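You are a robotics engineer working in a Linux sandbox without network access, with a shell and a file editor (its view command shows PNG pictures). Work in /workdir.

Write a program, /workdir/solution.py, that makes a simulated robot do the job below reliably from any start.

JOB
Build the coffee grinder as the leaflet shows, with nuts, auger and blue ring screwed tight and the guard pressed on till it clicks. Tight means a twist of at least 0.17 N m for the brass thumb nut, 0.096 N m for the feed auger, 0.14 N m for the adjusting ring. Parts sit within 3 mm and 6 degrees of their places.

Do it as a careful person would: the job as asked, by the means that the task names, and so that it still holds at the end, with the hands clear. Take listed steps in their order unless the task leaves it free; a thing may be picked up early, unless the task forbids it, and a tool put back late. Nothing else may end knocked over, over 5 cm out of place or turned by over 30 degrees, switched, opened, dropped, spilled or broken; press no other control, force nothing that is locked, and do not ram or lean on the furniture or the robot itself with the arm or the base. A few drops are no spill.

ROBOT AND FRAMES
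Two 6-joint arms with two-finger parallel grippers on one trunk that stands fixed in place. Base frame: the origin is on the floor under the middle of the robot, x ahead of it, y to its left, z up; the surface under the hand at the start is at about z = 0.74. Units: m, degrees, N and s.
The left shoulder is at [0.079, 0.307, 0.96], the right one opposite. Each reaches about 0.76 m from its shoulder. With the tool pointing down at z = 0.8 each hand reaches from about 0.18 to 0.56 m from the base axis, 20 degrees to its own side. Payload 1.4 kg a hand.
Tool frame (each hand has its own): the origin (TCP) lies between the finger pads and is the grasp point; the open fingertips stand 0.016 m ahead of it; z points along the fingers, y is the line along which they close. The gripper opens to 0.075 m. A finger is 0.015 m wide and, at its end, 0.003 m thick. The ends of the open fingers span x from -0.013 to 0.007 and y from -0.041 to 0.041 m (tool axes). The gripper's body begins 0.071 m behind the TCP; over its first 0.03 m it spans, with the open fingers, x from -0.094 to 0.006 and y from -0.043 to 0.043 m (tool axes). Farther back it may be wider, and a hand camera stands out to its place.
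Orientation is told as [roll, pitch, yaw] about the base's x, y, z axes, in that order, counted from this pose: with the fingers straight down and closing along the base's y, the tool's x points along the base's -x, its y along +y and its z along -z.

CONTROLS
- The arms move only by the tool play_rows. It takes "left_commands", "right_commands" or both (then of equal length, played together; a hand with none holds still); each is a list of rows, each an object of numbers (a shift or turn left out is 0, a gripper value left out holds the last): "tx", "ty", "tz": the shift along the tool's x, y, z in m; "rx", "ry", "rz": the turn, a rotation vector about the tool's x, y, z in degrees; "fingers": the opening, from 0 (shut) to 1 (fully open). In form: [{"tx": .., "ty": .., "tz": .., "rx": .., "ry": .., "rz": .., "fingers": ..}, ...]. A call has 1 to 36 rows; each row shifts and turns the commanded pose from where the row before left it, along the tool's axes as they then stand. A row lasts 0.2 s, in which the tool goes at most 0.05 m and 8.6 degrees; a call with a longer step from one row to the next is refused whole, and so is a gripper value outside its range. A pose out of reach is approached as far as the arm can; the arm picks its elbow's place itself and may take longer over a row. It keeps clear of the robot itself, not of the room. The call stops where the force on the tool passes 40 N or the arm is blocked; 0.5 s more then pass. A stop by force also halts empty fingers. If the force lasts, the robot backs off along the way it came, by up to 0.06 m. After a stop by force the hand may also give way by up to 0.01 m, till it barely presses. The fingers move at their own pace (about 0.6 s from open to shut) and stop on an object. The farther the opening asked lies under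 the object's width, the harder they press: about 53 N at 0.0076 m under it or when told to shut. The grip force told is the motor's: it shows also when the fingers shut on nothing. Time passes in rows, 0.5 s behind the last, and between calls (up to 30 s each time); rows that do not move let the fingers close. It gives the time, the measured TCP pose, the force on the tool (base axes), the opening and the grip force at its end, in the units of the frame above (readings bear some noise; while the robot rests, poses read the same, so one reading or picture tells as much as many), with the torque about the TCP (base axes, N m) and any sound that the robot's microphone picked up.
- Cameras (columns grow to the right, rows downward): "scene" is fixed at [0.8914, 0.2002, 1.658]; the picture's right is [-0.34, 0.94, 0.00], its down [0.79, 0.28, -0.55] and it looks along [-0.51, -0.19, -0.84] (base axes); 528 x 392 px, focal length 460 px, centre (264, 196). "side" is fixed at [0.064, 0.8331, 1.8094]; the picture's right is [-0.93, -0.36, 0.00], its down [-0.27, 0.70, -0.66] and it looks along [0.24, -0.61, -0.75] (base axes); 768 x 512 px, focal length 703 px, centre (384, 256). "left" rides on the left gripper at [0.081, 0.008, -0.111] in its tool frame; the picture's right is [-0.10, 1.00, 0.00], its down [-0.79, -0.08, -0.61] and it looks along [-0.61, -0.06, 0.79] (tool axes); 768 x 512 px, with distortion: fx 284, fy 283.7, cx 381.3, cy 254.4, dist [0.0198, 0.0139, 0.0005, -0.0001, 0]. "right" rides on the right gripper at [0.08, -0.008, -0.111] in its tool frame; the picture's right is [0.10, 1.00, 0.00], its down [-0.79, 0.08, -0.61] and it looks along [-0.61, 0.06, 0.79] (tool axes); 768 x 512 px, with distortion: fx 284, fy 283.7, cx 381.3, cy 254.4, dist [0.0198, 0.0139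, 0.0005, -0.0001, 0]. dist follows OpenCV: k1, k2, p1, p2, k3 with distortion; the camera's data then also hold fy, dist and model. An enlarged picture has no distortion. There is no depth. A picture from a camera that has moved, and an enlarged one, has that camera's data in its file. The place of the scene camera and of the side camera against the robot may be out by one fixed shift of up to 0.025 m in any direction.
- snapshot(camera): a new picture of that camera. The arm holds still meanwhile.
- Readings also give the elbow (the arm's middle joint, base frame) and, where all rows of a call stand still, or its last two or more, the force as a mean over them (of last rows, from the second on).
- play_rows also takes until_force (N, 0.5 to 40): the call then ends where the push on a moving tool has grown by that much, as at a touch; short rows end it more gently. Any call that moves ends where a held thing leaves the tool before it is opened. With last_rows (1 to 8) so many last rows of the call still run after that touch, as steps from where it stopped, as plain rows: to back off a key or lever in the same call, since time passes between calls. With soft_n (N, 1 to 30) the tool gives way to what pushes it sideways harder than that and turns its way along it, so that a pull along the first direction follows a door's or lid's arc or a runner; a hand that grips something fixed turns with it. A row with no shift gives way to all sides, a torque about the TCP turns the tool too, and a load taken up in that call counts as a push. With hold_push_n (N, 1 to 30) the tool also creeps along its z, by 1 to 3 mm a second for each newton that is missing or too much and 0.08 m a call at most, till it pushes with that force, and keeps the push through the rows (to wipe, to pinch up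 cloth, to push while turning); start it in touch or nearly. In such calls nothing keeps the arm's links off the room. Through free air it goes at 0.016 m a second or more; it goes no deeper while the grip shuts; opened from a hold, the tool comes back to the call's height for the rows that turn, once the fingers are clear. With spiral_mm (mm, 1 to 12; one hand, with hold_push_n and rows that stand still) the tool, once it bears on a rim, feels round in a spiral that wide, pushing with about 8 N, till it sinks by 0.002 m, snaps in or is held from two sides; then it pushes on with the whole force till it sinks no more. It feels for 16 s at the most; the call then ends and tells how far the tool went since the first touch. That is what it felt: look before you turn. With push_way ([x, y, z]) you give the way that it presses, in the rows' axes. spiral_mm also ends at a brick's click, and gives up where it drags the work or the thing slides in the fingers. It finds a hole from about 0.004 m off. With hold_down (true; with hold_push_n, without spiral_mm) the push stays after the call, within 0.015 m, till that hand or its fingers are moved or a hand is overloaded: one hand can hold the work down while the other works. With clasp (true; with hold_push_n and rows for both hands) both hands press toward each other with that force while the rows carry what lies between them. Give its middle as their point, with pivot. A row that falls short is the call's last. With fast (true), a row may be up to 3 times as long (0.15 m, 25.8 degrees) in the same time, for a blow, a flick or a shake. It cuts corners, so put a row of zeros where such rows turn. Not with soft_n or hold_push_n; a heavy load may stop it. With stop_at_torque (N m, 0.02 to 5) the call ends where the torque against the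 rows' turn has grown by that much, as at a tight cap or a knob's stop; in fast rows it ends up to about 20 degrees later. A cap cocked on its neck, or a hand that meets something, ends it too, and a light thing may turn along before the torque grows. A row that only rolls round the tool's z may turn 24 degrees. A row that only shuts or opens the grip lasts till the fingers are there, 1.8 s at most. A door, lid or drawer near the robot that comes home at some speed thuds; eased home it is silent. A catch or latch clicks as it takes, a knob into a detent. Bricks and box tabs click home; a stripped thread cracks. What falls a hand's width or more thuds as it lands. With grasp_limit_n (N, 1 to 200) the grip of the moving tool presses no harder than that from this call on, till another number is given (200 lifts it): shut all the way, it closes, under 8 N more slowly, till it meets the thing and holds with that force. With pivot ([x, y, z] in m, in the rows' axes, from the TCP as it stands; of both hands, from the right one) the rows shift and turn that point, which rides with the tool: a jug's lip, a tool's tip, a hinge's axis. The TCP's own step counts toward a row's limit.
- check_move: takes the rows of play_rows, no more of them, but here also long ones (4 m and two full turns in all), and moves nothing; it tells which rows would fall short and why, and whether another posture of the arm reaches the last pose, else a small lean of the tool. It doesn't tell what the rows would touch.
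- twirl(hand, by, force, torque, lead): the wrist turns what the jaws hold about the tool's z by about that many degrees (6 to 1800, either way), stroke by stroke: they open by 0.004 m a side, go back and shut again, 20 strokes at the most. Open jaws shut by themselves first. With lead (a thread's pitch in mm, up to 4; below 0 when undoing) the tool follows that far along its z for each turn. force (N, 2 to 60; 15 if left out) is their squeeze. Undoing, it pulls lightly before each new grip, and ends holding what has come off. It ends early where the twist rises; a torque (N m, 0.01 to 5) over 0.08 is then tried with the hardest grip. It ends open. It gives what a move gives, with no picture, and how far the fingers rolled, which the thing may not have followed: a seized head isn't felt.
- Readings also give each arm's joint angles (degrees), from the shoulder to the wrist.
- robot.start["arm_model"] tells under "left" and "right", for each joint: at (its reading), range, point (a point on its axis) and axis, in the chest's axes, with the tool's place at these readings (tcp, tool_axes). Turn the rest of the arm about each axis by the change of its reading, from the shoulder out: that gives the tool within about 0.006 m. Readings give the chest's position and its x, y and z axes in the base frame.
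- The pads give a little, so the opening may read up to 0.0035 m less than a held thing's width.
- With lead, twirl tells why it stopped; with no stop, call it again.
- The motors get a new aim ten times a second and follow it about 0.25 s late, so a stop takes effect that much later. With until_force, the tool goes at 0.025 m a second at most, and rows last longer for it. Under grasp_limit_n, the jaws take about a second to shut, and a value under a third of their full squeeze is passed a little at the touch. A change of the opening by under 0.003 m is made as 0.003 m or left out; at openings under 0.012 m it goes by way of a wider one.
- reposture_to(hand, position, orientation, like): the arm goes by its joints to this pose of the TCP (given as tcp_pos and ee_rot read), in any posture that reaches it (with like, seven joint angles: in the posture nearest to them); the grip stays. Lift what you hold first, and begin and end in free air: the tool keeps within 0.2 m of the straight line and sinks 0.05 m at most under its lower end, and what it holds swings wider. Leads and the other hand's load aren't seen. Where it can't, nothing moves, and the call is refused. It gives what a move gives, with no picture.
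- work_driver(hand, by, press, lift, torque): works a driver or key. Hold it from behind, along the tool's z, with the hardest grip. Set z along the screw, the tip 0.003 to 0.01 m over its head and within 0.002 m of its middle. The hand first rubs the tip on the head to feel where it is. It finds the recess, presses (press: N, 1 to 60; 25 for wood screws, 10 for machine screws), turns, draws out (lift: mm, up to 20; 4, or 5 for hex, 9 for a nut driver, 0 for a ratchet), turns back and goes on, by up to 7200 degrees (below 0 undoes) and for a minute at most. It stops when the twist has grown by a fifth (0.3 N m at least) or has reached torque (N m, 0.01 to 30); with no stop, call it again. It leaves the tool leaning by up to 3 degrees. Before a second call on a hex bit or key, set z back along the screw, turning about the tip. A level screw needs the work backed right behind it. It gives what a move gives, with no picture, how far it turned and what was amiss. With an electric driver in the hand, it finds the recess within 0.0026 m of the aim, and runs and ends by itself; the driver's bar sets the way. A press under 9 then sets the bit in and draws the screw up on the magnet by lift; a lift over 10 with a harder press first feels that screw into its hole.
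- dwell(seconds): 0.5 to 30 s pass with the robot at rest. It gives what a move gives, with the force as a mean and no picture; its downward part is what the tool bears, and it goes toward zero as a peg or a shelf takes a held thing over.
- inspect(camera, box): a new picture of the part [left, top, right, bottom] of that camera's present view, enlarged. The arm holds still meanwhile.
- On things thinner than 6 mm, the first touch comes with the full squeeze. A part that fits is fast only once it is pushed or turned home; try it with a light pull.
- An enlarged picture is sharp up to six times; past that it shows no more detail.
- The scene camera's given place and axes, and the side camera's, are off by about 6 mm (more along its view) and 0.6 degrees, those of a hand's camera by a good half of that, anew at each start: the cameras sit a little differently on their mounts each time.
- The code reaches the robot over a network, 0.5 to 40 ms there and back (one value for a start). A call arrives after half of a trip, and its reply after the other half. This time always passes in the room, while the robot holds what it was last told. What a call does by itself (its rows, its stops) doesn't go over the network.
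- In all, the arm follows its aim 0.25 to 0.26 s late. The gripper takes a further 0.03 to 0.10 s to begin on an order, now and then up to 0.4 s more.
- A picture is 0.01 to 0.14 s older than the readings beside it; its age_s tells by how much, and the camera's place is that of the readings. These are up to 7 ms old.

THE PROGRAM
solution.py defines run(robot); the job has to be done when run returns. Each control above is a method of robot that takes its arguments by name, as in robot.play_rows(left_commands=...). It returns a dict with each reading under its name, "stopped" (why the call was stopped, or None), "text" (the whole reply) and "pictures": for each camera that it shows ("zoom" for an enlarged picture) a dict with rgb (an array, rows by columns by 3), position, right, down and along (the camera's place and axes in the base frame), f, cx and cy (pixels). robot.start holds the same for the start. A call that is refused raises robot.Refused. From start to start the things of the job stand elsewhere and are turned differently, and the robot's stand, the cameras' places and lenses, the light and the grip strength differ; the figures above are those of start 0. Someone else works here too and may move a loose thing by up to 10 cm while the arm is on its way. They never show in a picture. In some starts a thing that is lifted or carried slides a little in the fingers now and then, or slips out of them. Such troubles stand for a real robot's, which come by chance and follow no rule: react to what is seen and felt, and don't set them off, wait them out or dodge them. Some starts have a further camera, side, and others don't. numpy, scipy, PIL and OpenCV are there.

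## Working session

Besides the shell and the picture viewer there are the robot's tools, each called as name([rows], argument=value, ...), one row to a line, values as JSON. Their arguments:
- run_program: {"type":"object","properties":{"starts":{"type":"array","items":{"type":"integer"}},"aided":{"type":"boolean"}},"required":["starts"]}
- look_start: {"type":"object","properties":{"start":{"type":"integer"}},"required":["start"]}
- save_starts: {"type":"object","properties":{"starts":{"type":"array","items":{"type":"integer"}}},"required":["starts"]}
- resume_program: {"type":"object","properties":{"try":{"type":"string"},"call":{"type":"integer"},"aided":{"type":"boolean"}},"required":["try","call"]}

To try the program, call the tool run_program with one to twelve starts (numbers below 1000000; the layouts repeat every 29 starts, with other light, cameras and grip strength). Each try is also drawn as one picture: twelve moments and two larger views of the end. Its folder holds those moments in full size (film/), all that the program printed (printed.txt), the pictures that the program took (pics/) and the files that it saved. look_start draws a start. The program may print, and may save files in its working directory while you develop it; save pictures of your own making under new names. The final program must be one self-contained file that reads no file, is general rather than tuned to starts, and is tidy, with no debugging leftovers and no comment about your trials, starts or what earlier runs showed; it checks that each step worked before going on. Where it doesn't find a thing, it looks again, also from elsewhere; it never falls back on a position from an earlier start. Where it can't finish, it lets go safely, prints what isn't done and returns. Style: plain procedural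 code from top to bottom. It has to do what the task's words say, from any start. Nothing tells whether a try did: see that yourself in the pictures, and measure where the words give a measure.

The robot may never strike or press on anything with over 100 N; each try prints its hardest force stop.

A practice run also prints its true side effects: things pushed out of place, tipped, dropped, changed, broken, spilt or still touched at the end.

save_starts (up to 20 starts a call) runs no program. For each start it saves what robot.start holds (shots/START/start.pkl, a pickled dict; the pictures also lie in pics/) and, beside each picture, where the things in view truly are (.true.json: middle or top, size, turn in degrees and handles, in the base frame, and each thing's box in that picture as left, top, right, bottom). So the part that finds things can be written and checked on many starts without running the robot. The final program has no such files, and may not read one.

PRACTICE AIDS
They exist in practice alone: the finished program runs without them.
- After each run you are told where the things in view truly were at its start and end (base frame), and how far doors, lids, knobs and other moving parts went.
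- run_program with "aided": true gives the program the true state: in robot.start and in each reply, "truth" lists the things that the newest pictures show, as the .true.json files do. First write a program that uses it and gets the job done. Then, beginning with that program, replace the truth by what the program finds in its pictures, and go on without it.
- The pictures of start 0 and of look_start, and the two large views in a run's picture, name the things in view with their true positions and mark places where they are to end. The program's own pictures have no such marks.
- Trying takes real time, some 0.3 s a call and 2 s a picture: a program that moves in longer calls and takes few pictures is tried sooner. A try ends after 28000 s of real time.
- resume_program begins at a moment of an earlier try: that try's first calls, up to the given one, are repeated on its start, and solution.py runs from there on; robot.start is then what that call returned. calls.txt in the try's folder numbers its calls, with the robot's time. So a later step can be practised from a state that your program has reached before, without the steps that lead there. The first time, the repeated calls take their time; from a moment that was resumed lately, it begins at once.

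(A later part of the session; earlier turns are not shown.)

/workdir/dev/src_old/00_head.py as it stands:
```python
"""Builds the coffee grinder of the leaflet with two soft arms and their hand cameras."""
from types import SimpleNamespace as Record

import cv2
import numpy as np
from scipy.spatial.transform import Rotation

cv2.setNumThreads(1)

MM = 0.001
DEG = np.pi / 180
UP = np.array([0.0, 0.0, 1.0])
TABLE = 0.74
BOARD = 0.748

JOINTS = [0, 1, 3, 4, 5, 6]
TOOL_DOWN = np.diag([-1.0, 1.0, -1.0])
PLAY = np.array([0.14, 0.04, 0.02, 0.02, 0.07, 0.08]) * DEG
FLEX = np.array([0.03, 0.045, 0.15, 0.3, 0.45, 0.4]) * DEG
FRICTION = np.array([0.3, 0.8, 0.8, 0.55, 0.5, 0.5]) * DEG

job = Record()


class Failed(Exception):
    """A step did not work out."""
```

```bash
cd /workdir; for s in 207 210; do echo == $s; grep -n -E "PERCH|DROP|Trying|STEP|GAVE" runs/032_start$s/log.txt | cut -c1-220 | head -40; done; cat dev/x9.py
```

```text
== 207
36:90 t156 r326 DROP drive gear [-16.1  23.2  -0. ] height 90.2
63:169 t296 r569 DROP grinding chamber [25.9 39.7  0. ] height 90.5
67:195 t342 r763 PERCH grinding chamber r 0.64 sc 0.65 n 2085 [442.6  85.5 799.6] tilt 16 base [408.9  59.5 738.8] views 4 TRUE ['[444.  72. 800.] t16'] ['[411.  51. 779.] t0'] cpu 47
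91:258 t462 r934 DROP felt washer [37.3 51.4  0. ] height 95.0
95:280 t498 r1013 PERCH felt washer r 0.74 sc 0.74 n 189 [447.9 152.4 741.4] tilt 1 base [408.9  59.6 738.9] views 4 TRUE ['[453. 143. 742.] t180'] ['[411.  51. 779.] t0'] cpu 12
119:343 t601 r1121 DROP paddle wheel [ 7.8 43.  -0. ] height 96.5
123:365 t637 r1183 PERCH paddle wheel r 0.73 sc 0.74 n 260 [448.2 153.5 748.7] tilt 2 base [409.3  59.6 738.3] views 4 TRUE ['[453. 144. 744.] t180'] ['[411.  51. 779.] t0'] cpu 9
217:615 t1002 r1835 GAVE UP the tries are used up
== 210
31:84 t147 r308 DROP drive gear [-10.4  49.6   0. ] height 88.4
35:106 t182 r356 PERCH drive gear r 0.70 sc 0.71 n 562 [395.5  50.5 776.4] tilt 2 base [405.3  17.1 738.1] views 4 TRUE ['[394.  46. 778.] t0'] ['[403.  12. 779.] t0'] cpu 9
52:145 t245 r435 DROP grinding chamber [10.6  8.2  0. ] height 89.5
56:167 t284 r570 PERCH grinding chamber r 0.33 sc 0.37 n 2002 [415.4  70.2 797.7] tilt 27 base [405.2  17.2 738.5] views 4 TRUE ['[408.  62. 801.] t21'] ['[403.  12. 779.] t0'] cpu 44
80:239 t408 r743 DROP felt washer [27.8 34.4  0. ] height 90.5
84:261 t442 r820 PERCH felt washer r 0.69 sc 0.73 n 160 [435.5  50.3 777.3] tilt 11 base [405.7  16.6 739. ] views 4 TRUE ['[433.  46. 778.] t13'] ['[403.  12. 779.] t0'] cpu 12
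101:301 t514 r912 DROP paddle wheel [18.1 55.7 -0. ] height 94.3
105:323 t551 r961 PERCH paddle wheel r 0.78 sc 0.81 n 260 [420.9  82.  755.4] tilt 1 base [405.7  15.5 739.5] views 4 TRUE ['[419.  78. 756.] t0'] ['[403.  12. 779.] t0'] cpu 9
126:388 t663 r1131 PERCH paddle wheel r 0.55 sc 0.68 n 332 [388.8  23.8 801.2] tilt 52 base [405.9  17.  737.4] views 4 TRUE ['[382.  21. 800.] t128'] ['[403.  12. 779.] t0'] cpu 9
221:627 t982 r1735 GAVE UP the tries are used up
PLANS=[[(GEAR,1),(CHAMBER,1),(WASHER,1),(PADDLE,1),(CONE,1),(AUGER,1)],
       [(GEAR,1),(CHAMBER,0),(NUT,1),(SPRING,1),(CARRIER,1)],
       [(CHAMBER,0),(SPRING,0),(CARRIER,0),(BURR,1),(RING,1),(GASKET,1),(GUARD,1)]]
_put_on,_screw,_search,DROPS=put_on,screw,search,{}
def put_on(way,number):
    arm=way.arm;item=arm.held;kind=item.kind
    if not DROPS.get((kind.name,number)): return _put_on(way,number)
    DROPS[kind.name,number]=0
    back=unit((item.home-way.place@way.grasp)[:3,3]*[1,1,0])
    off=back*RNG.uniform(0.008,0.06)+RNG.normal(size=3)*[0.008,0.008,0]
    goal=shifted(way.place@way.grasp@inverse(item.grasp),UP*(kind.entry+12*MM)+off)
    goal=shifted(goal,UP*max(0,12*MM-headroom(arm,goal)))
    travel(arm,goal)
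    say('DROP',kind.name,mm(off),'height',mm((goal@item.grasp)[2,3]-TABLE))
    send(arm,[arm.aim],arm.width+10*MM);send(arm,[arm.aim],0,may_stop=True)
    raise Failed('dropped on purpose')
def screw(item,number): return _screw(item,number) if item.kind is RING else 0.0
def search(kind):
    if time.time()-T0>LIMIT or job.tours>4: raise Timeout()
    _search(kind)
def run(robot):
    global LIMIT,RNG
    LIMIT,n=1900,start_number();RNG=np.random.default_rng(n)
    try:
        start_up(robot);persist(survey);persist(bring_base)
        for kind,drop in PLANS[n%3]:
            for number in range(len(kind.seats)):
                DROPS[kind.name,number]=drop;persist(fit_part,kind,number)
    except (Timeout,Failed) as e: say('GAVE UP',e)
    finally: say('cpu %.0f'%time.process_time());finish()
```

```bash
cd /workdir; for s in 203 204 205 206 208 211 212 213 214; do echo == $s; grep -E "PERCH|DROP|Trying|STEP|GAVE|FAIL" runs/032_start$s/log.txt | cut -c1-200 | sed -E 's/base \[[^]]*\] views [0-9]//' | head -24; done
```

```text
== 203
265 t373 r615 DROP ring burr [-4.  56.1  0. ] height 89.7
267 t378 r620 FAILED dropped on purpose @ put_on<fit_part
287 t410 r715 PERCH ring burr r 0.30 sc 0.32 n 311 [ 367.  -111.5  758.1] tilt 60  TRUE ['[106.  -9. 152.] t180'] ['[393.   2. 779.] t0'] cpu 15
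294 t440 r760 FAILED the fingers missed the ring burr @ take<stage<fetch<fit_part
311 t470 r820 PERCH ring burr r 0.28 sc 0.35 n 344 [424.9 -22.5 792.1] tilt 72  TRUE ['[106.  -9. 152.] t180'] ['[393.   2. 779.] t0'] cpu 13
367 t580 r1028 PERCH ring burr r 0.24 sc 0.31 n 303 [425.6 -21.8 786.8] tilt 91  TRUE ['[106.  -9. 152.] t180'] ['[393.   2. 779.] t0'] cpu 13
423 t691 r1232 PERCH ring burr r 0.25 sc 0.31 n 443 [414.6 -39.9 800. ] tilt 71  TRUE ['[106.  -9. 152.] t180'] ['[393.   2. 779.] t0'] cpu 12
519 t891 r1708 GAVE UP 
== 204
111 t191 r370 DROP drive gear [ 0.5 53.8  0. ] height 89.1
113 t194 r372 FAILED dropped on purpose @ put_on<fit_part
133 t228 r426 PERCH drive gear r 0.67 sc 0.67 n 573 [430.   96.4 783.9] tilt 14  TRUE ['[443.  89. 784.] t14'] ['[443.  46. 779.] t0'] cpu 9
195 t346 r621 DROP grinding chamber [-6.4  2.   0. ] height 90.6
197 t349 r625 FAILED dropped on purpose @ put_on<fit_part
222 t397 r827 PERCH grinding chamber r 0.24 sc 0.24 n 2040 [440.9  57.7 798.3] tilt 30  TRUE ['[437.  44. 808.] t15'] ['[443.  46. 779.] t0'] cpu 47
278 t528 r1089 PERCH grinding chamber r 0.25 sc 0.25 n 2091 [439.2  48.8 803.7] tilt 30  TRUE ['[437.  44. 808.] t15'] ['[443.  46. 779.] t0'] cpu 43
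335 t660 r1330 PERCH grinding chamber r 0.25 sc 0.25 n 2092 [438.8  48.6 803.7] tilt 31  TRUE ['[437.  44. 808.] t15'] ['[443.  46. 779.] t0'] cpu 40
391 t794 r1838 PERCH grinding chamber r 0.23 sc 0.24 n 2094 [440.3  51.9 801.7] tilt 30  TRUE ['[437.  44. 808.] t15'] ['[443.  46. 779.] t0'] cpu 87
447 t948 r2175 PERCH grinding chamber r 0.24 sc 0.24 n 2094 [440.   48.5 804.3] tilt 31  TRUE ['[437.  44. 808.] t15'] ['[443.  46. 779.] t0'] cpu 96
447 t948 r2176 GAVE UP 
== 205
93 t166 r356 FAILED the drive gear isn't where it was @ bring_base
178 t298 r515 DROP drive gear [ 8.6 69.9  0. ] height 88.4
180 t301 r518 FAILED dropped on purpose @ put_on<fit_part
204 t341 r576 PERCH drive gear r 0.75 sc 0.75 n 544 [461.8  79.  767. ] tilt 45  TRUE ['[460.  67. 768.] t45'] ['[447. -21. 779.] t0'] cpu 10
303 t496 r817 DROP brass thumb nut [-12.  -22.4   0. ] height 90.4
305 t500 r820 FAILED dropped on purpose @ put_on<fit_part
416 t699 r1119 DROP brass thumb nut [ 19.5 -24.5   0. ] height 88.8
418 t703 r1122 FAILED dropped on purpose @ put_on<fit_part
460 t783 r1271 FAILED no hand can bring the brass thumb nut to its place @ fetch<fit_part
532 t906 r1441 DROP short spring [  9.5 -33.2   0. ] height 89.8
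534 t908 r1443 FAILED dropped on purpose @ put_on<fit_part
553 t939 r1548 PERCH short spring r 0.39 sc 0.45 n 103 [414.1 -73.7 754.6] tilt 95  TRUE ['[450.  -8. 782.] t129', '[ 675. -264.  755.] t0', '[ 424. -401.  755.] t0'] [
599 t1064 r1904 GAVE UP 
== 206
188 t298 r517 FAILED the fingers missed the short spring @ take<stage<fetch<fit_part
403 t616 r932 FAILED the right arm stopped: stopped in row 1 (left hand): the held thing left the tool; the commanded pose is now the measured one @ send<follow<travel<park<travel<put_on<fit_part
460 t692 r1039 DROP adjusting ring [ 16.4 -59.9  -0. ] height 94.4
462 t698 r1043 FAILED dropped on purpose @ put_on<fit_part
481 t727 r1114 PERCH adjusting ring r 0.50 sc 0.54 n 684 [430.4 -37.9 789.9] tilt 10  TRUE ['[410. -49. 787.] t15'] ['[397.  10. 779.] t0'] cpu 10
519 t788 r1244 FAILED the adjusting ring isn't on its place @ confirm<put_on<put_on<fit_part
597 t930 r1566 DROP hopper gasket [ 23.3 -42.6  -0. ] height 101.4
599 t935 r1570 FAILED dropped on purpose @ put_on<fit_part
618 t966 r1708 PERCH hopper gasket r 0.75 sc 0.80 n 306 [ 446.2 -106.4  746.5] tilt 10  TRUE ['[ 423. -118.  749.] t10'] ['[397.  10. 779.] t0'] cpu 24
667 t1069 r1904 DROP finger guard [ 33.9 -39.5   0. ] height 108.6
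669 t1072 r1907 FAILED dropped on purpose @ put_on<fit_part
669 t1072 r1907 GAVE UP 
== 208
95 t164 r329 DROP drive gear [15.9 39.3  0. ] height 91.0
97 t167 r332 FAILED dropped on purpose @ put_on<fit_part
186 t285 r500 DROP brass thumb nut [-13.3 -49.6  -0. ] height 89.4
188 t288 r503 FAILED dropped on purpose @ put_on<fit_part
236 t351 r595 DROP brass thumb nut [-4.2 -7.1  0. ] height 89.4
238 t354 r597 FAILED dropped on purpose @ put_on<fit_part
259 t392 r664 PERCH brass thumb nut r 0.50 sc 0.52 n 234 [399.5  49.7 777.4] tilt 97  TRUE ['[395. -61. 785.] t0', '[396.  56. 780.] t78'] ['[403.   6. 779.] t0'] cpu 1
278 t459 r835 PERCH brass thumb nut r 0.46 sc 0.51 n 249 [405.3  52.9 771.2] tilt 42  TRUE ['[395. -61. 785.] t0', '[396.  56. 780.] t78'] ['[403.   6. 779.] t0'] cpu 1
293 t502 r877 FAILED the right arm stopped: stopped in row 1 (right hand): the held thing left the tool; the commanded pose is now the measured one @ send<follow<glide<set_down<stage<fetch<fit_part
443 t699 r1209 FAILED the brass thumb nut doesn't go onto its place @ enter<put_on<put_on<fit_part
542 t806 r1417 FAILED the brass thumb nut doesn't go onto its place @ enter<put_on<put_on<fit_part
643 t928 r1707 FAILED the brass thumb nut doesn't go onto its place @ enter<put_on<put_on<fit_part
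740 t1058 r2006 FAILED the brass thumb nut doesn't go onto its place @ enter<put_on<put_on<fit_part
740 t1058 r2006 GAVE UP 
== 211
60 t114 r276 DROP drive gear [-18.2  16.9   0. ] height 89.1
62 t117 r279 FAILED dropped on purpose @ put_on<fit_part
82 t151 r327 PERCH drive gear r 0.72 sc 0.72 n 564 [415.8  65.6 781.1] tilt 27  TRUE ['[418.  66. 782.] t28'] ['[452.  56. 779.] t0'] cpu 9
187 t331 r621 DROP brass thumb nut [-34.9  -6.2   0. ] height 89.1
189 t334 r624 FAILED dropped on purpose @ put_on<fit_part
209 t369 r720 PERCH brass thumb nut r 0.18 sc 0.48 n 294 [409.2  -1.9 760.2] tilt 74  TRUE ['[ 398. -341.  755.] t0', '[608. 167. 752.] t90'] ['[452.  56. 779.] t0'] cp
383 t654 r1078 DROP brass thumb nut [ 2.4 -9.9  0. ] height 90.1
385 t657 r1081 FAILED dropped on purpose @ put_on<fit_part
405 t692 r1162 PERCH brass thumb nut r 0.69 sc 0.70 n 170 [379.4 -48.1 745.1] tilt 1  TRUE ['[520.  55. 785.] t0', '[381. -46. 747.] t0'] ['[452.  56. 779.] t0'] cpu 16
481 t806 r1312 DROP short spring [-35.9 -21.2  -0. ] height 89.2
483 t809 r1315 FAILED dropped on purpose @ put_on<fit_part
503 t842 r1361 PERCH short spring r 0.49 sc 0.50 n 93 [375.1  74.5 759.9] tilt 14  TRUE ['[ 500. -336.  755.] t0', '[ 343. -272.  755.] t0', '[380.  76. 757.] t90'] ['[
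564 t969 r1595 DROP short spring [ 17.2 -31.7   0. ] height 90.0
566 t971 r1598 FAILED dropped on purpose @ put_on<fit_part
587 t1011 r1729 PERCH short spring r 0.60 sc 0.61 n 95 [376.2  77.4 756.7] tilt 51  TRUE ['[235. -34. 745.] t90', '[453.  94. 801.] t0', '[378.  78. 757.] t90'] ['[452.
591 t1047 r2018 FAILED no hand can press on the short spring @ press_plan<nudge<fetch<fit_part
591 t1047 r2018 GAVE UP 
== 212
345 t516 r835 DROP ring burr [ 1.1 45.4  0. ] height 90.6
347 t521 r839 FAILED dropped on purpose @ put_on<fit_part
367 t554 r922 PERCH ring burr r 0.31 sc 0.33 n 310 [365.5 182.1 767.2] tilt 54  TRUE ['[365. 196. 757.] t17'] ['[434.  54. 779.] t0'] cpu 14
371 t575 r945 FAILED the ring burr isn't under the hand @ take<stage<fetch<fit_part
389 t608 r997 PERCH ring burr r 0.35 sc 0.39 n 423 [425.1 -82.6 762.6] tilt 109  TRUE ['[320. 230. 752.] t0'] ['[434.  54. 779.] t0'] cpu 13
393 t636 r1024 FAILED the ring burr isn't under the hand @ take<stage<fetch<fit_part
410 t665 r1085 PERCH ring burr r 0.33 sc 0.38 n 414 [377.1 181.3 764.4] tilt 87  TRUE ['[320. 230. 752.] t0'] ['[434.  54. 779.] t0'] cpu 13
414 t685 r1108 FAILED the ring burr isn't under the hand @ take<stage<fetch<fit_part
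432 t717 r1175 PERCH ring burr r 0.25 sc 0.37 n 411 [427.6 -83.4 761.8] tilt 108  TRUE ['[320. 230. 752.] t0'] ['[434.  54. 779.] t0'] cpu 13
520 t863 r1360 DROP adjusting ring [ 0.4 -3.  -0. ] height 93.9
522 t869 r1364 FAILED dropped on purpose @ put_on<fit_part
543 t908 r1480 PERCH adjusting ring r 0.64 sc 0.71 n 710 [417.2  37.8 823. ] tilt 17  TRUE ['[432.  46. 824.] t14'] ['[434.  54. 779.] t0'] cpu 19
622 t1086 r1937 GAVE UP 
== 213
112 t185 r351 DROP drive gear [-9.9 39.8  0. ] height 88.5
114 t189 r354 FAILED dropped on purpose @ put_on<fit_part
165 t275 r475 DROP grinding chamber [ 1.9 32.2  0. ] height 90.3
167 t278 r477 FAILED dropped on purpose @ put_on<fit_part
194 t336 r589 FAILED the fingers missed the grinding chamber @ take<stage<fetch<fit_part
217 t384 r751 PERCH grinding chamber r 0.65 sc 0.66 n 1935 [472.6  70.8 773.1] tilt 18  TRUE ['[466.  64. 773.] t19'] ['[453. -21. 779.] t0'] cpu 45
259 t467 r891 DROP felt washer [ 1.1 11.5 -0. ] height 94.0
261 t471 r894 FAILED dropped on purpose @ put_on<fit_part
281 t503 r941 PERCH felt washer r 0.72 sc 0.75 n 206 [468.7   5.7 786.8] tilt 49  TRUE ['[459.  -5. 788.] t131'] ['[453. -21. 779.] t0'] cpu 10
307 t604 r1155 PERCH felt washer r 0.74 sc 0.77 n 206 [467.9   5.7 786.5] tilt 46  TRUE ['[458.  -5. 788.] t133'] ['[453. -21. 779.] t0'] cpu 10
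333 t704 r1377 PERCH felt washer r 0.73 sc 0.76 n 207 [467.1   6.1 786.7] tilt 46  TRUE ['[458.  -5. 788.] t133'] ['[453. -21. 779.] t0'] cpu 10
333 t704 r1414 FAILED no hand can bring the felt washer to its place @ fetch<fit_part
363 t846 r1978 PERCH felt washer r 0.73 sc 0.76 n 205 [466.7   6.2 786.6] tilt 47  TRUE ['[457.  -5. 788.] t133'] ['[453. -21. 779.] t0'] cpu 31
389 t950 r2270 PERCH felt washer r 0.74 sc 0.76 n 209 [465.7   6.5 786.6] tilt 47  TRUE ['[456.  -5. 788.] t132'] ['[453. -21. 779.] t0'] cpu 27
389 t950 r2328 FAILED no hand can bring the felt washer to its place @ fetch<fit_part
389 t950 r2328 GAVE UP 
== 214
113 t186 r371 DROP drive gear [ 0.3 21.2 -0. ] height 89.0
115 t189 r374 FAILED dropped on purpose @ put_on<fit_part
135 t222 r434 PERCH drive gear r 0.70 sc 0.72 n 502 [408.8  74.5 787.1] tilt 79  TRUE ['[406.  75. 787.] t79'] ['[406.  56. 779.] t0'] cpu 10
247 t411 r715 DROP brass thumb nut [ -4.2 -27.5  -0. ] height 88.6
249 t414 r718 FAILED dropped on purpose @ put_on<fit_part
374 t609 r999 DROP brass thumb nut [ 15.  -24.4  -0. ] height 89.1
376 t612 r1001 FAILED dropped on purpose @ put_on<fit_part
436 t697 r1106 DROP short spring [ -3.9 -59.3   0. ] height 89.1
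438 t700 r1108 FAILED dropped on purpose @ put_on<fit_part
458 t733 r1174 PERCH short spring r 0.48 sc 0.52 n 98 [411.2  -6.  754.7] tilt 77  TRUE ['[399.  47. 784.] t112', '[377. -89. 755.] t0', '[ 421. -190.  755.] t0'] ['[40
506 t828 r1329 DROP short spring [  9.  -12.5  -0. ] height 89.1
508 t830 r1332 FAILED dropped on purpose @ put_on<fit_part
529 t868 r1381 PERCH short spring r 0.47 sc 0.51 n 92 [411.4  -6.  754.3] tilt 77  TRUE ['[399.  47. 783.] t128', '[395.  93. 801.] t0', '[423. -22. 747.] t180'] ['[406
547 t933 r1632 PERCH short spring r 0.35 sc 0.48 n 92 [411.1  -6.  754.4] tilt 77  TRUE ['[399.  47. 783.] t128', '[395.  93. 801.] t0', '[423. -22. 747.] t180'] ['[406
594 t1035 r1942 GAVE UP 
```

```bash
cd /workdir; cat src/00_head.py src/20_arm.py src/25_move.py src/30_cam.py; cat dev/x6.py
```

```text
"""Builds the coffee grinder of the leaflet with two soft arms and their hand cameras."""
import cv2
import numpy as np
from scipy.ndimage import grey_erosion
from scipy.spatial.transform import Rotation

cv2.setNumThreads(1)

MM = 0.001
DEG = np.pi / 180
UP = np.array([0.0, 0.0, 1.0])
TABLE = 0.74
BOARD = 0.748

JOINTS = [0, 1, 3, 4, 5, 6]
SQUARE = np.array([0, 0, 90, 90, 90, 0]) * DEG
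TOOL_DOWN = np.diag([-1.0, 1.0, -1.0])
OPEN = 75 * MM
TIP = 15.5 * MM

# Balls round the hand that have to keep off the robot's stand: x, y, z in the tool's axes, and the radius.
HAND_BALLS = np.array([(0, 0, -10, 60), (81, 0, -111, 35), (-70, 0, -80, 58), (-44, 0, -150, 60)]) * MM

# Per joint: the gears' play, the sag per metre of lever, how far a move down or up ends behind its aim, the least move that
# breaks the friction, how much a move scatters, and the stiffness (N m per radian).
PLAY = np.array([0.14, 0.04, 0.02, 0.02, 0.07, 0.08]) * DEG
FLEX = np.array([0, 2.3, 0, 8.5, 11.5, 15]) * DEG
LAG = np.array([[0.25, 1.05, 0.45, 0.4, 0.42, 0.42], [0.25, 0.8, 0.45, 0.4, 0.42, 0.4]]) * DEG
LEAST = np.array([0.15, 0.4, 0.5, 0.5, 0.3, 0.3]) * DEG
SCATTER = np.array([0.08, 0.25, 0.3, 0.3, 0.15, 0.15]) * DEG
STIFFNESS = np.array([90, 120, 90, 10, 9, 9])

# How far a fit may take a thing: shifts along x, y, z and turns about them.
LYING_FLAT = (8 * MM, 8 * MM, 4 * MM, 0.7 * DEG, 0.7 * DEG, 10 * DEG)
RESTING = (6 * MM, 6 * MM, 1 * MM, 0.4 * DEG, 0.4 * DEG, 15 * DEG)
LYING_ANYHOW = (6 * MM, 6 * MM, 4 * MM, 15 * DEG, 15 * DEG, 15 * DEG)


class Record:
    def __init__(self, **fields):
        vars(self).update(fields)


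class Failed(Exception):
    """A step did not work out."""


def altered(record, **fields):
    return Record(**{**vars(record), **fields})


job = Record()


# ---------------------------------------------------------------- the arms' kinematics

def make_arm(name, start):
    model = start["arm_model"][name]
    chest = np.array([0.0, 0.0, round(start["chest position"][2], 2)])
    axes = Rotation.from_matrix(np.array(model["tool_axes"]).T).as_matrix()
    arm = Record(name=name, side=1 if name == "left" else -1, at=np.radians(model["at"])[JOINTS],
                 range=np.radians(model["range"])[JOINTS], points=np.array(model["point"])[JOINTS] + chest,
                 axes=unit(np.array(model["axis"])[JOINTS]), tool=frame(axes, model["tcp"] + chest),
                 stand=np.eye(4), offset=np.zeros(6), play=np.zeros(6), lag=LAG.copy(), push=np.zeros(3),
                 held=None, width=0.0, wariness=0.0)
    arm.told_mount = inverse(arm.tool) @ told_camera(start["pictures"][name])
    arm.mount = arm.told_mount.copy()
    arm.joints, arm.aim = arm.at.copy(), arm.at.copy()
    tool, arm.square, _ = chain(arm, SQUARE)
    arm.wrist = carried(inverse(tool), [*arm.square[5, :2], arm.square[4, 2]])
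    return arm


def told_camera(picture):
    axes = np.stack([picture["right"], picture["down"], picture["along"]], 1)
    return frame(Rotation.from_matrix(axes).as_matrix(), picture["position"])


def chain(arm, joints):
    """The tool's pose, and each joint's point and axis."""
    rotation, shift = arm.stand[:3, :3], arm.stand[:3, 3]
    points, axes = np.empty((6, 3)), np.empty((6, 3))
    for k in range(6):
        points[k], axes[k] = rotation @ arm.points[k] + shift, rotation @ arm.axes[k]
        rotation = rotation @ turn(arm.axes[k] * (joints[k] - arm.at[k]))
        shift = points[k] - rotation @ arm.points[k]
    return frame(rotation, shift) @ arm.tool, points, axes


def jacobian(point, points, axes):
    return np.vstack([cross(axes, point - points).T, axes.T])


def pose_error(goal, pose):
    rotation = cv2.Rodrigues(goal[:3, :3] @ pose[:3, :3].T)[0][:, 0]
    return np.concatenate([goal[:3, 3] - pose[:3, 3], rotation])


def off_trunk(arm, poses):
    """How far the hand keeps off the robot's stand, both where it is and where the robot believes it to be."""
    poses, foot, gaps = inverse(arm.stand) @ poses, arm.square[0], []
    for *local, radius in HAND_BALLS:
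        x, y, z = np.moveaxis(poses[..., :3, :3] @ local + poses[..., :3, 3], -1, 0)
        gaps += [np.hypot(x - foot[0], np.abs(y) - abs(foot[1])) - 0.055 - radius, np.maximum(x - 0.15, z - 0.835) - radius]
    return np.min(gaps, 0) - 0.14 * norm(arm.offset[3:]) - arm.wariness


def postures(arm, goals):
    """The true joint angles for tool poses, and how far they keep within range and off the trunk (below 0: they don't)."""
    gap = off_trunk(arm, goals)
    goals, (foot, shoulder, elbow, cuff, wrist, _) = inverse(arm.stand) @ goals, arm.square
    x, z = goals[..., :3, 0], goals[..., :3, 2]
    centre = goals[..., :3, :3] @ arm.wrist + goals[..., :3, 3] - foot
    out = unit(centre * [1, 1, 0])
    across = cross(UP, out)
    roll = np.arcsin(np.clip(dot(z, across), -1, 1))
    pitch = np.arctan2(-dot(z, out), -z[..., 2])
    back = -out * np.cos(pitch)[..., None] + UP * np.sin(pitch)[..., None]
    spin = np.arctan2(dot(cross(back, x), z), dot(back, x))
    ahead = dot(centre, out) + (cuff - wrist)[2] * np.sin(pitch) - (shoulder - foot)[0]
    above = centre[..., 2] + (cuff - wrist)[2] * np.cos(pitch) - (shoulder - foot)[2]
    upper, fore = norm(elbow - shoulder), norm(cuff - elbow)
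    bend = np.arccos(np.clip((ahead ** 2 + above ** 2 - upper ** 2 - fore ** 2) / (2 * upper * fore), -1, 0.985))
    second = np.arctan2(ahead, above) - np.arctan2(fore * np.sin(bend), upper + fore * np.cos(bend))
    third = bend + np.arctan2((cuff - elbow)[2], (cuff - elbow)[0])
    joints = np.stack([-arm.side * np.arctan2(out[..., 1], out[..., 0]), second, third,
                       wrap(pitch + np.pi - second - third), np.pi / 2 + arm.side * roll, -arm.side * spin], -1)
    room = np.minimum(joints - np.maximum(arm.offset, 0) - arm.range[:, 0],
                      arm.range[:, 1] - joints + np.minimum(arm.offset, 0)).min(-1)
    slack = np.minimum(upper + fore - 4 * MM - np.hypot(ahead, above), gap)
    return joints, np.min([room, slack / 0.15, 60 * DEG - np.abs(roll), 72 * DEG - joints[..., 0]], 0) - 3 * DEG


def track_joints(arm, told, angles, turn_noise):
    """Merges the read pose and the read joint angles, and follows the play in the gears."""
    pose, points, axes = chain(arm, angles)
    weight = 1 / np.array([0.1 * MM] * 3 + [turn_noise] * 3 + [0.05 * DEG] * 6)
    slope = np.vstack([jacobian(pose[:3, 3], points, axes), np.eye(6)]) * weight[:, None]
    error = np.concatenate([pose_error(arm.stand @ told, pose), np.zeros(6)]) * weight
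    joints = angles + np.linalg.lstsq(slope, error, rcond=None)[0]
    arm.play = np.clip(arm.play + joints - arm.joints, -PLAY, PLAY)
    arm.joints = joints


def sag(arm, joints):
    """How far the links bend under their weight."""
    pose, points, axes = chain(arm, joints)
    centres = np.array([points[3]] * 3 + [carried(pose, [-0.035, 0, -0.12])] * 3)
    return -FLEX * cross(axes, centres - points)[:, 2]


def true_joints(arm):
    return arm.joints - arm.play + arm.offset + sag(arm, arm.joints)


def motor_joints(arm, joints):
    return joints - arm.offset - sag(arm, joints - arm.offset)


def hand_pose(arm):
    return chain(arm, true_joints(arm))[0]


def bearing(arm, point):
    return heading(point - arm.square[0])


def span(arm, point):
    return norm((point - arm.square[0])[:2])


# ---------------------------------------------------------------- moving

def take_readings(reply):
    for arm in job.arms:
        axes = Rotation.from_euler("xyz", reply[arm.name + "_ee_rot"], degrees=True).as_matrix() @ TOOL_DOWN
        angles = np.radians(reply[arm.name + "_joint angles"])[JOINTS]
        track_joints(arm, frame(axes, reply[arm.name + "_tcp_pos"]), angles, 0.04 * DEG)
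        arm.opening = reply[arm.name + "_opening"]
        arm.force = np.array(reply[arm.name + "_wrist_force"])
        arm.torque = np.array(reply[arm.name + "_torque"])
    job.clicked |= any(sound in str(reply.get("heard")) for sound in ("snap", "click"))
    job.reply = reply


def anchor(arm):
    """Rows are steps from the last command, so after a stop that command is set afresh to where the arm stands."""
    for _ in range(2):
        arm.aim, arm.push = arm.joints.copy(), np.zeros(3)
        pose = inverse(arm.stand) @ chain(arm, arm.aim)[0]
        angles = Rotation.from_matrix(pose[:3, :3] @ TOOL_DOWN).as_euler("xyz", degrees=True)
        try:
            take_readings(job.robot.reposture_to(hand=arm.name, position=pose[:3, 3].tolist(), orientation=angles.tolist(),
                                                 like=np.insert(arm.aim / DEG, 2, 0).tolist()))
        except job.robot.Refused:
            return
        if not job.reply["stopped"]:
            return


def send(arm, aims, opening=None, pace=1, may_stop=False, **options):
    """Plays motor aims as rows. Tells whether they were stopped, which is a mishap unless may_stop is set."""
    rows, pose = [], chain(arm, arm.aim)[0]
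    for aim in aims:
        goal = chain(arm, aim)[0]
        step = inverse(pose) @ goal
        count = int(max(norm(step[:3, 3]) / 0.048, norm(turn_vector(step[:3, :3])) / (8.4 * DEG)) / pace) + 1
        for later in [between(pose, goal, k / count) for k in range(1, count + 1)]:
            step, pose = inverse(pose) @ later, later
            values = np.concatenate([step[:3, 3], turn_vector(step[:3, :3]) / DEG])
            rows.append(dict(zip(("tx", "ty", "tz", "rx", "ry", "rz"), values.tolist())))
    if opening is not None:
        rows[0]["fingers"] = float(np.clip(opening / OPEN, 0, 1))
    if pace > 1:
        options["fast"] = True
        rows += [{"tx": 0.0}] * 2
    for first in range(0, len(rows), 36):
        reply = job.robot.play_rows(**{arm.name + "_commands": rows[first:first + 36]}, **options)
        take_readings(reply)
        if reply["stopped"] or "out of reach" in reply["text"]:
            arm.wariness += 8 * MM * ("robot's body" in reply["text"])
            for each in job.arms:
                anchor(each)
            if may_stop:
                return True
            raise Failed("the %s arm stopped: %s" % (arm.name, reply["stopped"] or "out of reach"))
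    arm.aim = aims[-1].copy()
    return False


def set_fingers(arm, opening, force=200):
    send(arm, [arm.aim], opening, grasp_limit_n=force)


def follow(arm, path, opening=None, push=0 * UP, learn=False, pace=1, **options):
    """Moves through true joint angles. Each aim leads by what friction takes, and by what the push (N) needs."""
    now = true_joints(arm)
    path = np.array([now, *path])
    poses = np.array([chain(arm, joints)[0] for joints in path])
    lengths = [max(norm(step[:3]) / 0.03, norm(step[3:]) / (5.5 * DEG), 1e-6) / pace
               for step in map(pose_error, poses[1:], poses[:-1])]
    marks = np.concatenate([[0], np.cumsum(lengths)])
    share = np.linspace(0, 1, int(marks[-1]) + 4)[1:]
    path = np.array([np.interp(share * share * (3 - 2 * share) * marks[-1], marks, column) for column in path.T]).T
    aims, last, way = [], now, np.zeros(6)
    for k, joints in enumerate(path):
        coming = path[min(k + 2, len(path) - 1)] - last
        way = np.where(np.abs(coming) > 0.5 * LEAST, np.sign(coming), way)
        last = np.where(way != 0, joints, last)
        lead = np.select([way < 0, way > 0], [-arm.lag[0] - PLAY, arm.lag[1] + PLAY], arm.play + (arm.lag[1] - arm.lag[0]) / 2)
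        aim = motor_joints(arm, last) + lead
        pose, points, axes = chain(arm, joints)
        force = arm.push + (push - arm.push) * min((k + 1) / 3, 1)
        aims.append(aim + jacobian(carried(pose, UP * TIP), points, axes)[:3].T @ force / STIFFNESS)
    arm.push = push
    stopped = send(arm, aims, opening, pace, **options)
    if learn:
        went, ways = true_joints(arm) - now, np.array([[-1], [1]])
        seen = ways * (arm.aim - arm.joints) + 0.2 * DEG * (np.abs(went) < 0.3 * LEAST)
        rate = 0.5 if np.abs(went).max() < 3 * DEG else 0.15
        arm.lag = np.clip(arm.lag + rate * (way == ways) * np.clip(seen - arm.lag, -LAG, LAG), 0.2 * LAG, 2.2 * LAG)
    return stopped


def nearest_joints(arm, poses):
    return np.clip(postures(arm, np.array(poses))[0], *(arm.range + [1.5 * DEG, -1.5 * DEG]).T + arm.offset)


def joint_path(arm, poses):
    if postures(arm, np.array(poses))[1].min() < -5 * DEG:
        raise Failed("a move is out of the %s arm's reach" % arm.name)
    return nearest_joints(arm, poses)


def glide(arm, goal, **options):
    """A straight move."""
    start = hand_pose(arm)
    return follow(arm, joint_path(arm, [between(start, goal, share) for share in (0.25, 0.5, 0.75, 1)]), **options)


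def settle(arm, goal, point, weight, tries=5):
    """Nudges as few joints as will do until the tool stands at goal. The error that counts is weight times the
    shift of point (tool axes) and the turn; it is to get below 1."""
    choices = (np.arange(1, 64)[:, None] >> np.arange(6)) & 1 > 0
    for attempt in range(tries + 1):
        now = true_joints(arm)
        pose, points, axes = chain(arm, now)
        error = weight @ pose_error(goal @ frame(None, point), pose @ frame(None, point))
        if norm(error) < 1 or attempt == tries:
            return norm(error)
        slope, options = weight @ jacobian(carried(pose, point), points, axes), []
        for moving in choices:
            step = np.zeros(6)
            some = slope[:, moving]
            step[moving] = np.linalg.solve(some.T @ some + np.eye(moving.sum()) / (4 * DEG) ** 2, some.T @ error)
            step = np.sign(step) * np.maximum(np.abs(step), LEAST)
            options.append((norm(error - slope @ step) ** 2 + ((slope * SCATTER * moving) ** 2).sum(), step))
        follow(arm, [now + min(options, key=lambda option: option[0])[1]], learn=True)


def tolerance(level_mm, height_mm, tilt, spin):
    return np.diag(1 / np.array([level_mm * MM, level_mm * MM, height_mm * MM, tilt * DEG, tilt * DEG, spin * DEG]))


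# ---------------------------------------------------------------- pictures

def make_view(arm, picture):
    track_joints(arm, told_camera(picture) @ inverse(arm.told_mount), arm.joints, 0.015 * DEG)
    hand = hand_pose(arm)
    return Record(arm=arm, rgb=picture["rgb"], f=picture["f"], fy=picture.get("fy", picture["f"]),
                  cx=picture["cx"], cy=picture["cy"], dist=np.array(picture.get("dist", np.zeros(5)), float),
                  joints=arm.joints - arm.play, hand=hand, pose=hand @ arm.mount, opening=arm.opening)


def camera_rays(view, pixels):
    lens = np.array([[view.f, 0, view.cx], [0, view.fy, view.cy], [0, 0, 1]])
    flat = cv2.undistortPoints(np.array(pixels, float).reshape(-1, 1, 2), lens, view.dist)[:, 0]
    return np.hstack([flat, np.ones((len(flat), 1))])


def pixels_of(view, points):
    x, y, depth = view.pose[:3, :3].T @ (np.reshape(points, (-1, 3)) - view.pose[:3, 3]).T
    depth = np.maximum(depth, 1e-3)
    x, y = x / depth, y / depth
    if view.dist.any():
        k1, k2, p1, p2 = view.dist[:4]
        r = np.minimum(x * x + y * y, 4.0)
        gain = 1 + r * (k1 + r * k2)
        x, y = x * gain + 2 * p1 * x * y + p2 * (r + 2 * x * x), y * gain + p1 * (r + 2 * y * y) + 2 * p2 * x * y
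    return np.stack([view.cx + view.f * x, view.cy + view.fy * y], -1).reshape(*np.shape(points)[:-1], 2)


def look(arm):
    return make_view(arm, job.robot.snapshot(camera=arm.name)["pictures"][arm.name])


def look_at(arm, points, border=12):
    """An enlarged picture that holds the given points."""
    pixels = pixels_of(altered(arm.lens, pose=hand_pose(arm) @ arm.mount), points)
    low, high = pixels.min(0) - border, pixels.max(0) + border
    half = np.array([1.5, 1.0]) * np.clip(np.max((high - low) / [3.0, 2.0]), 43, 255)
    middle = np.clip((low + high) / 2, half, [768, 512] - half)
    box = np.rint(np.concatenate([middle - half, middle + half])).astype(int).tolist()
    return make_view(arm, job.robot.inspect(camera=arm.name, box=box)["pictures"]["zoom"])


def hand_shadow(view, part):
    """The pixels of a picture, or of a part of it, that the view's own gripper covers."""
    finger = np.array([(6, 0, 16), (6, 2, 16), (-6, 0, 16), (-6, 2, 16), (6.5, 7, -12), (-32, 0, -12), (7, 0, -12),
                       (7, 29, -60), (-85, 3, -55), (-85, 29, -55), (7, 3, -60)]) * MM + [0, view.opening / 2, 0]
    body = np.array([(x, y, z) for x in (-94, 9) for y in (-52, 0, 52) for z in (-52, -85)]) * MM
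    mask = np.zeros(part.rgb.shape[:2], np.uint8)
    for points in (finger[:7], finger[4:], finger[:7] * [1, -1, 1], finger[4:] * [1, -1, 1], body):
        cv2.fillConvexPoly(mask, cv2.convexHull(np.int32(pixels_of(part, carried(view.hand, points)))), 1)
    return mask

import resource
def _rays(out,b,views):
    with open('survey%d.pkl'%job.robot.calls,'wb') as f: Pk(f).dump(Record(png=[cv2.imencode('.jpg',v.rgb,[1,97,cv2.IMWRITE_JPEG_SAMPLING_FACTOR,cv2.IMWRITE_JPEG_SAMPLING_FACTOR_444])[1] for v in views],views=views,arms=job.arms))
wrap_log('matched_rays',_rays)
STRIKES=[0,0]
def counted(name):
    f=globals()[name]
    def g(*a):
        if STRIKES[0]>=MOST or STRIKES[1]>=3*MOST: raise Timeout()
        STRIKES[0]+=1;STRIKES[1]+=1;out=f(*a);STRIKES[0]=0;STRIKES[1]-=1;return out
    globals()[name]=g
for n in ('fit_part','bring_base','survey'): counted(n)
_run=run
def run(robot):
    global LIMIT,MOST
    LIMIT,MOST=7000,3
    try: _run(robot)
    except Timeout: say('GAVE UP',STRIKES)
    finally: say('cpu %.0f rss %d'%(time.process_time(),resource.getrusage(0).ru_maxrss/1024));finish()
```

```bash
cd /workdir; cat src/50_plan.py
```

```text
# ---------------------------------------------------------------- getting about

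def things():
    held = [arm.held for arm in job.arms]
    return [item for item in job.things if item not in held]


def other(arm):
    return job.arms[arm is job.arms[0]]


def floor_under(points):
    """The height of the tallest thing within a finger's length of each point, the robot's own stand included."""
    floor = np.maximum(BOARD + 20 * MM, 0.84 - 6 * np.maximum(points[..., 0] - 0.15, 0))
    for item in things():
        top = (item.kind.hull[::5] @ item.pose[2, :3]).max() + item.pose[2, 3]
        floor = np.maximum(floor, top - 2 * np.maximum(flat_length(points - centre_of(item)) - item.kind.radius - 0.03, 0))
    return floor


def hand_points(arm, pose):
    points = gripper_corners(arm.opening)
    if arm.held:
        points = np.concatenate([points, carried(arm.held.grasp, arm.held.kind.hull[::15])])
    return carried(pose, points)


def headroom(arm, pose):
    points = hand_points(arm, pose)
    return np.min(points[:, 2] - floor_under(points))


def arm_points(arm, joints):
    pose, points, _ = chain(arm, joints)
    return np.concatenate([hand_points(arm, pose), points[3:], [(points[2] + points[3]) / 2]])


def arms_apart(arm, joints, rival_joints):
    return np.linalg.norm(arm_points(arm, joints)[:, None] - arm_points(other(arm), rival_joints), axis=-1).min()


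def park(arm):
    travel(arm, tool_pose([0.25, arm.side * 0.42, 0.95], 0), polite=False, pace=2)


def travel(arm, goal, opening=None, polite=True, pace=1):
    """Goes to a pose by the joints. The shoulder raises the hand over all that lies between, the elbow keeps it off the trunk."""
    start, end = true_joints(arm), nearest_joints(arm, [goal])[0]
    path = np.linspace(start, end, 9)
    for joints in path:
        for _ in range(20):
            pose, points, _ = chain(arm, joints)
            missing = 18 * MM - headroom(arm, pose)
            if missing > 2 * MM:
                joints[1] -= missing / flat_length(pose[:3, 3] - points[1])
            elif off_trunk(arm, pose) < 8 * MM:
                joints[2:4] += [-2 * DEG, 2 * DEG * (joints[3] < 75 * DEG)]
            else:
                break
    if polite and min(arms_apart(arm, joints, true_joints(other(arm))) for joints in [*path, end]) < 0.09:
        park(other(arm))
    follow(arm, [*path, end], opening, learn=True, pace=pace)


def descend_to(arm, goal, opening=None):
    """Travels to a pose that lies among other things, the last of the way straight down."""
    missing = 18 * MM - headroom(arm, goal)
    travel(arm, shifted(goal, UP * missing * (missing > 6 * MM)), opening, pace=2 - 0.5 * bool(arm.held))
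    if missing > 6 * MM:
        follow(arm, nearest_joints(arm, [shifted(goal, UP * height) for height in np.linspace(missing, 0, 5)[1:]]), learn=True)


def viewpoints(arm, point, yaw, distances, leans):
    """Poses with the fingers pointing at point, first those most nearly along yaw (from the arm's own bearing)."""
    for distance in distances:
        for share in (1, 0.7, 0.4, 0):
            for lean in leans:
                pose = tool_pose(point, bearing(arm, point) + share * yaw, lean * DEG) @ frame(None, -UP * distance)
                if postures(arm, pose)[1] > 0 and headroom(arm, pose) > 10 * MM:
                    yield pose


def viewpoint(arm, point, yaw, distance):
    for pose in viewpoints(arm, point, yaw, distance + np.array([0, 0.04, 0.09]), (20, 30, 10, 40, 0, 50, -10)):
        return pose
    raise Failed("the %s hand finds no place to look from" % arm.name)


# ---------------------------------------------------------------- choosing grasps

SPINS = np.arange(0, 360, 5) * DEG
LEANS = np.arange(-180, 180, 5) * DEG
GRASP_TURNS = np.array([[tool_pose([0, 0, 0], spin, lean) for lean in LEANS] for spin in SPINS])
BITES = (7 * MM, 5 * MM, 3 * MM, 1.5 * MM)
SPARE = 9 * MM
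HOVER = 5 * MM


def grasp_table(kind):
    """Tool poses in a part's axes by grip, spin and lean, and how little each is liked; the grips' widths."""
    table, widths, dislike = [], [], []
    for rank, grip in enumerate(kind.grips):
        askew = np.abs(GRASP_TURNS[..., 1, 1]) * (rank in kind.flat_grips)
        for bite in BITES:
            table.append(GRASP_TURNS.copy())
            table[-1][..., :3, 3] = grip[:3] - GRASP_TURNS[..., :3, 2] * (TIP - bite)
            widths.append(grip[3])
            dislike.append(2 * min(rank, 2) + 4 * MM / bite + 30 * askew)
    return np.array(table), widths, np.array(dislike)


def strain(arm, poses, width, rise, margin=0.0):
    """What it costs to stand at each pose and to rise from it; infinite where that can't be done."""
    cost = np.full(poses.shape[:-2], np.inf)
    down = poses[..., 2, 2] < -0.4
    poses = poses[down]
    lowest = (poses[:, 2, :3] @ gripper_corners(width + SPARE).T + poses[:, 2, 3:]
             - np.tile([0, 0, 2, 8, 8, 8, 8, 8, 8, 8], 2) * MM).min(1)
    joints, room = postures(arm, poses)
    room = np.minimum(room, postures(arm, frame(None, UP * rise) @ poses)[1]) - margin
    lowest -= np.where(beside_boards(poses[:, :3, 3] + poses[:, :3, 2] * TIP) < -6 * MM, BOARD, TABLE)
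    lean = np.arccos(np.clip(-poses[:, 2, 2], -1, 1))
    own = (lean / (30 * DEG)) ** 2 + (lean / (12 * DEG) - 1.8).clip(0, 1.6) ** 2 + ((joints[:, 4] - np.pi / 2) / (25 * DEG)) ** 2
    own += (joints[:, 5] / (80 * DEG)) ** 2 + 1.5 * np.exp(-room.clip(0) / (8 * DEG)) + 0.8 * poses[:, 2, 0]
    own += np.exp(-lowest.clip(0) / (2 * MM)) + 8 * (lowest < 0.5 * MM)
    cost[down] = np.where((room > 0) & (lowest > -0.7 * MM), own, np.inf)
    return cost


def cloud_near(point, skip):
    clouds = [carried(item.pose, item.kind.hull) for item in things() + job.fittings
              if item is not skip and flat_length(centre_of(item) - point) < 0.16 + item.kind.radius]
    rim = grid(point - 0.05, point + 0.05, 3 * MM, BOARD - 1 * MM).reshape(-1, 3)
    rim = rim[np.abs(beside_boards(rim) + 4 * MM) < 4 * MM]
    cloud = np.concatenate(clouds + [rim, job.clutter[flat_length(job.clutter - point) < 0.16], [UP * 9]])
    return cloud[(flat_length(cloud - point) < 0.06) | (np.arange(len(cloud)) % 3 == 0)]


def room_at(pose, opening, cloud):
    return clearance([gripper(pose, opening)], cloud).min()


def cramp(pose, width, cloud, own):
    """What the nearness of other things adds to a pick's cost."""
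    room = np.inf
    for rise, spare in ((0, SPARE), (0, 2 * MM), (8 * MM, SPARE), (22 * MM, SPARE)):
        at = shifted(pose, UP * rise)
        room = min(room, room_at(at, width + spare, own) + (1 if rise or spare == SPARE else 4) * MM)
        if room > 1.5 * MM:
            room = min(room, room_at(at, width + spare, cloud))
        if room < 1.5 * MM:
            return np.inf
    return 3 * np.exp(-(room - 1.5 * MM) / (1.5 * MM))


def stop_height(pose, width, cloud, most):
    """How far above its seat a part has to be let go for the fingers to keep clear."""
    def clear(stop):
        return all(room_at(shifted(pose, UP * (stop + rise)), width + spare, cloud) > 1 * MM
                   for rise, spare in ((0, 5 * MM), (0, 0), (6 * MM, 5 * MM), (20 * MM, 5 * MM)))

    if clear(0):
        return 0.0
    if most <= 0 or not clear(most):
        return np.inf
    low, high = 0.0, most
    while high - low > 0.7 * MM:
        low, high = (low, (low + high) / 2) if clear((low + high) / 2) else ((low + high) / 2, high)
    return high


def plan_with(arm, item, goal, entry, slants, bound):
    """The arm's best way to take a thing to goal, which it may reach turned as its folds allow, and slanted."""
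    kind, folds = item.kind, item.kind.folds or len(SPINS)
    table, widths, dislike = grasp_table(kind)
    picks, places = item.pose @ table, goal @ table
    pick = np.array([strain(arm, poses, width, 30 * MM) for poses, width in zip(picks, widths)]) + dislike
    if not np.isfinite(pick).any():
        return None
    place = np.array([strain(arm, poses, width, entry + 20 * MM, 3 * DEG) for poses, width in zip(places, widths)])
    for bad_arm, bad in item.refused:
        if bad_arm is arm:
            pick += 4 * (dot(picks[..., :3, 0], bad[:3, 0]) > 0.94)
    own, around, there = carried(item.pose, kind.hull), cloud_near(centre_of(item), item), cloud_near(goal[:3, 3], item)
    picked, stops, best = set(), {}, None
    for _ in range(1500):
        best_pick, best_place = [costs.reshape(len(table), folds, -1, len(LEANS)).min(1) for costs in (pick, place)]
        total = np.array([best_pick + np.roll(best_place, -step, 2) + step ** 2 / 2 for step in slants])
        which, grip, spin, lean = np.unravel_index(total.argmin(), total.shape)
        if total.min() >= bound:
            break
        period, end_lean = len(SPINS) // folds, (lean + slants[which]) % len(LEANS)
        start = grip, spin + period * pick[grip, spin::period, lean].argmin(), lean
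        end = grip, spin + period * place[grip, spin::period, end_lean].argmin(), end_lean
        before = pick[start] + place[end]
        if start not in picked:
            picked.add(start)
            pick[start] += cramp(picks[start], widths[grip], around, own)
        if end not in stops and np.isfinite(pick[start]):
            stops[end] = stop_height(places[end], widths[grip], there, entry - 3 * MM)
            place[end] += 1.2 * np.sqrt(stops[end] / (20 * MM))
        cost = total.min() + pick[start] + place[end] - before
        if cost < bound:
            bound = cost - 0.8
            best = Record(arm=arm, cost=cost, pick=picks[start], place=places[end], width=widths[grip],
                          stop=stops[end], grasp=inverse(table[start]))
    return best


def plan(item, goal, entry=0.0, slants=(0,)):
    best = None
    for arm in sorted(job.arms, key=lambda arm: span(arm, centre_of(item))):
        if max(span(arm, centre_of(item)), span(arm, goal[:3, 3])) < 0.7 + item.kind.radius / 2:
            best = plan_with(arm, item, goal, entry, slants, best.cost if best else np.inf) or best
    return best


def cheapest(ways):
    return min(filter(None, ways), key=lambda way: way.cost, default=None)


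def plan_move(item, goal):
    """The best way to set a part down at goal. One that is tipped on the way may be let go aslant, a spring on either end."""
    home, ways = item.pose, []
    tipped = abs(slant(home) - slant(goal)) > 30 * DEG
    for flip in (0, np.pi) if tipped and item.kind is SPRING else (0,):
        item.pose = home @ turned(np.eye(4), [flip, 0, 0], item.kind.middle)
        ways.append(plan(item, goal, slants=range(-4, 5) if tipped else (0,)))
    item.pose = home
    return cheapest(ways)


def free_room(skip, zone=None):
    """A map of the distance to the nearest other thing, and one of the distance to a step or the edge of the work area."""
    taken = np.zeros(job.table.shape, bool) if zone is None else zone.copy()
    for item in things() + job.fittings:
        if item is not skip:
            taken[cell_of(carried(item.pose, item.kind.hull))] = True
    beside = beside_boards(job.cells)
    even = (beside < 0) | ((beside > 4 * MM) & between_boards(job.cells) & (cv2.erode(job.table, np.ones((25, 25))) > 0))
    return [cv2.distanceTransform(np.uint8(mask), cv2.DIST_L2, 5) * 4 * MM for mask in (~taken, even)]


def cell_of(points):
    index = np.int32(np.rint((points - job.cells[0, 0])[..., :2] / (4 * MM)))
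    return tuple(np.moveaxis(np.clip(index, 0, np.array(job.table.shape) - 1), -1, 0))


def free_places(item, turns, nearest, zone):
    """Poses, turned as given, in which a part could be set down: handy for either hand or for both."""
    kind, cells = item.kind, job.cells[::2, ::2].reshape(-1, 3)
    gap, even = free_room(item, zone)
    cells = cells[(gap[cell_of(cells)] > 14 * MM) & (even[cell_of(cells)] > 10 * MM) & (cells[:, 0] > nearest - 0.04)]
    spans = [np.maximum(flat_length(cells - arm.square[0]), nearest) for arm in job.arms]
    poses = []
    for rotation in turns:
        hull = (kind.hull - kind.middle) @ rotation.T
        foot = hull[hull[:, 2] < hull[:, 2].min() + 0.5 * MM]
        room = gap[cell_of(cells[:, None] + hull[::len(hull) // 60 + 1])].min(1)
        fits = (room > 11 * MM) & (even[cell_of(cells[:, None] + foot[::len(foot) // 30 + 1])].min(1) > 7 * MM)
        dislike = 2.5 * np.maximum(30 * MM - room, 0) + 0.1 * flat_length(cells - centre_of(item))
        for k in {np.argmin(np.where(fits, cost + dislike, np.inf)) for cost in (*spans, np.maximum(*spans))}:
            if fits[k]:
                middle = np.array([*cells[k, :2], ground_height(cells[k]) - hull[:, 2].min()])
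                poses.append(frame(rotation, middle - rotation @ kind.middle))
    return poses


def plan_staging(item, number, bound, zone=None):
    """The best way to set a part down somewhere else first, if all in all that costs less than bound.
    One that can't be stood up from where it lies is laid down more handily."""
    kind, home, best = item.kind, item.pose, None
    fallen, yaws = slant(home) > 30 * DEG, [turn(UP * yaw * DEG) for yaw in range(0, 360, 45)]
    standing = free_places(item, yaws[:{0: 1, 1: 8, 3: 3}[kind.folds]], 0.45 if fallen else 0.34, zone)
    lying = free_places(item, [yaw @ turn([0, np.pi / 2, 0]) for yaw in yaws], 0.34, zone) if fallen else []
    for places in (standing, lying):
        options = []
        for pose in places:
            item.pose = pose
            if places is lying:
                onward = cheapest(plan_move(item, goal) for goal in standing)
            else:
                onward = plan(item, seat_of(kind, number), kind.entry) if zone is None else None
            options.append((onward.cost if onward else 30 + 10 * min(span(arm, pose[:3, 3]) for arm in job.arms), pose))
        item.pose = home
        for onward, pose in sorted(options, key=lambda option: option[0]):
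            way = plan_move(item, pose) if onward + 1.5 < bound else None
            if way and onward + 1 + 0.3 * way.cost < bound:
                bound, best = onward + 1 + 0.3 * way.cost, way
        if np.isfinite(bound):
            break
    return best
```

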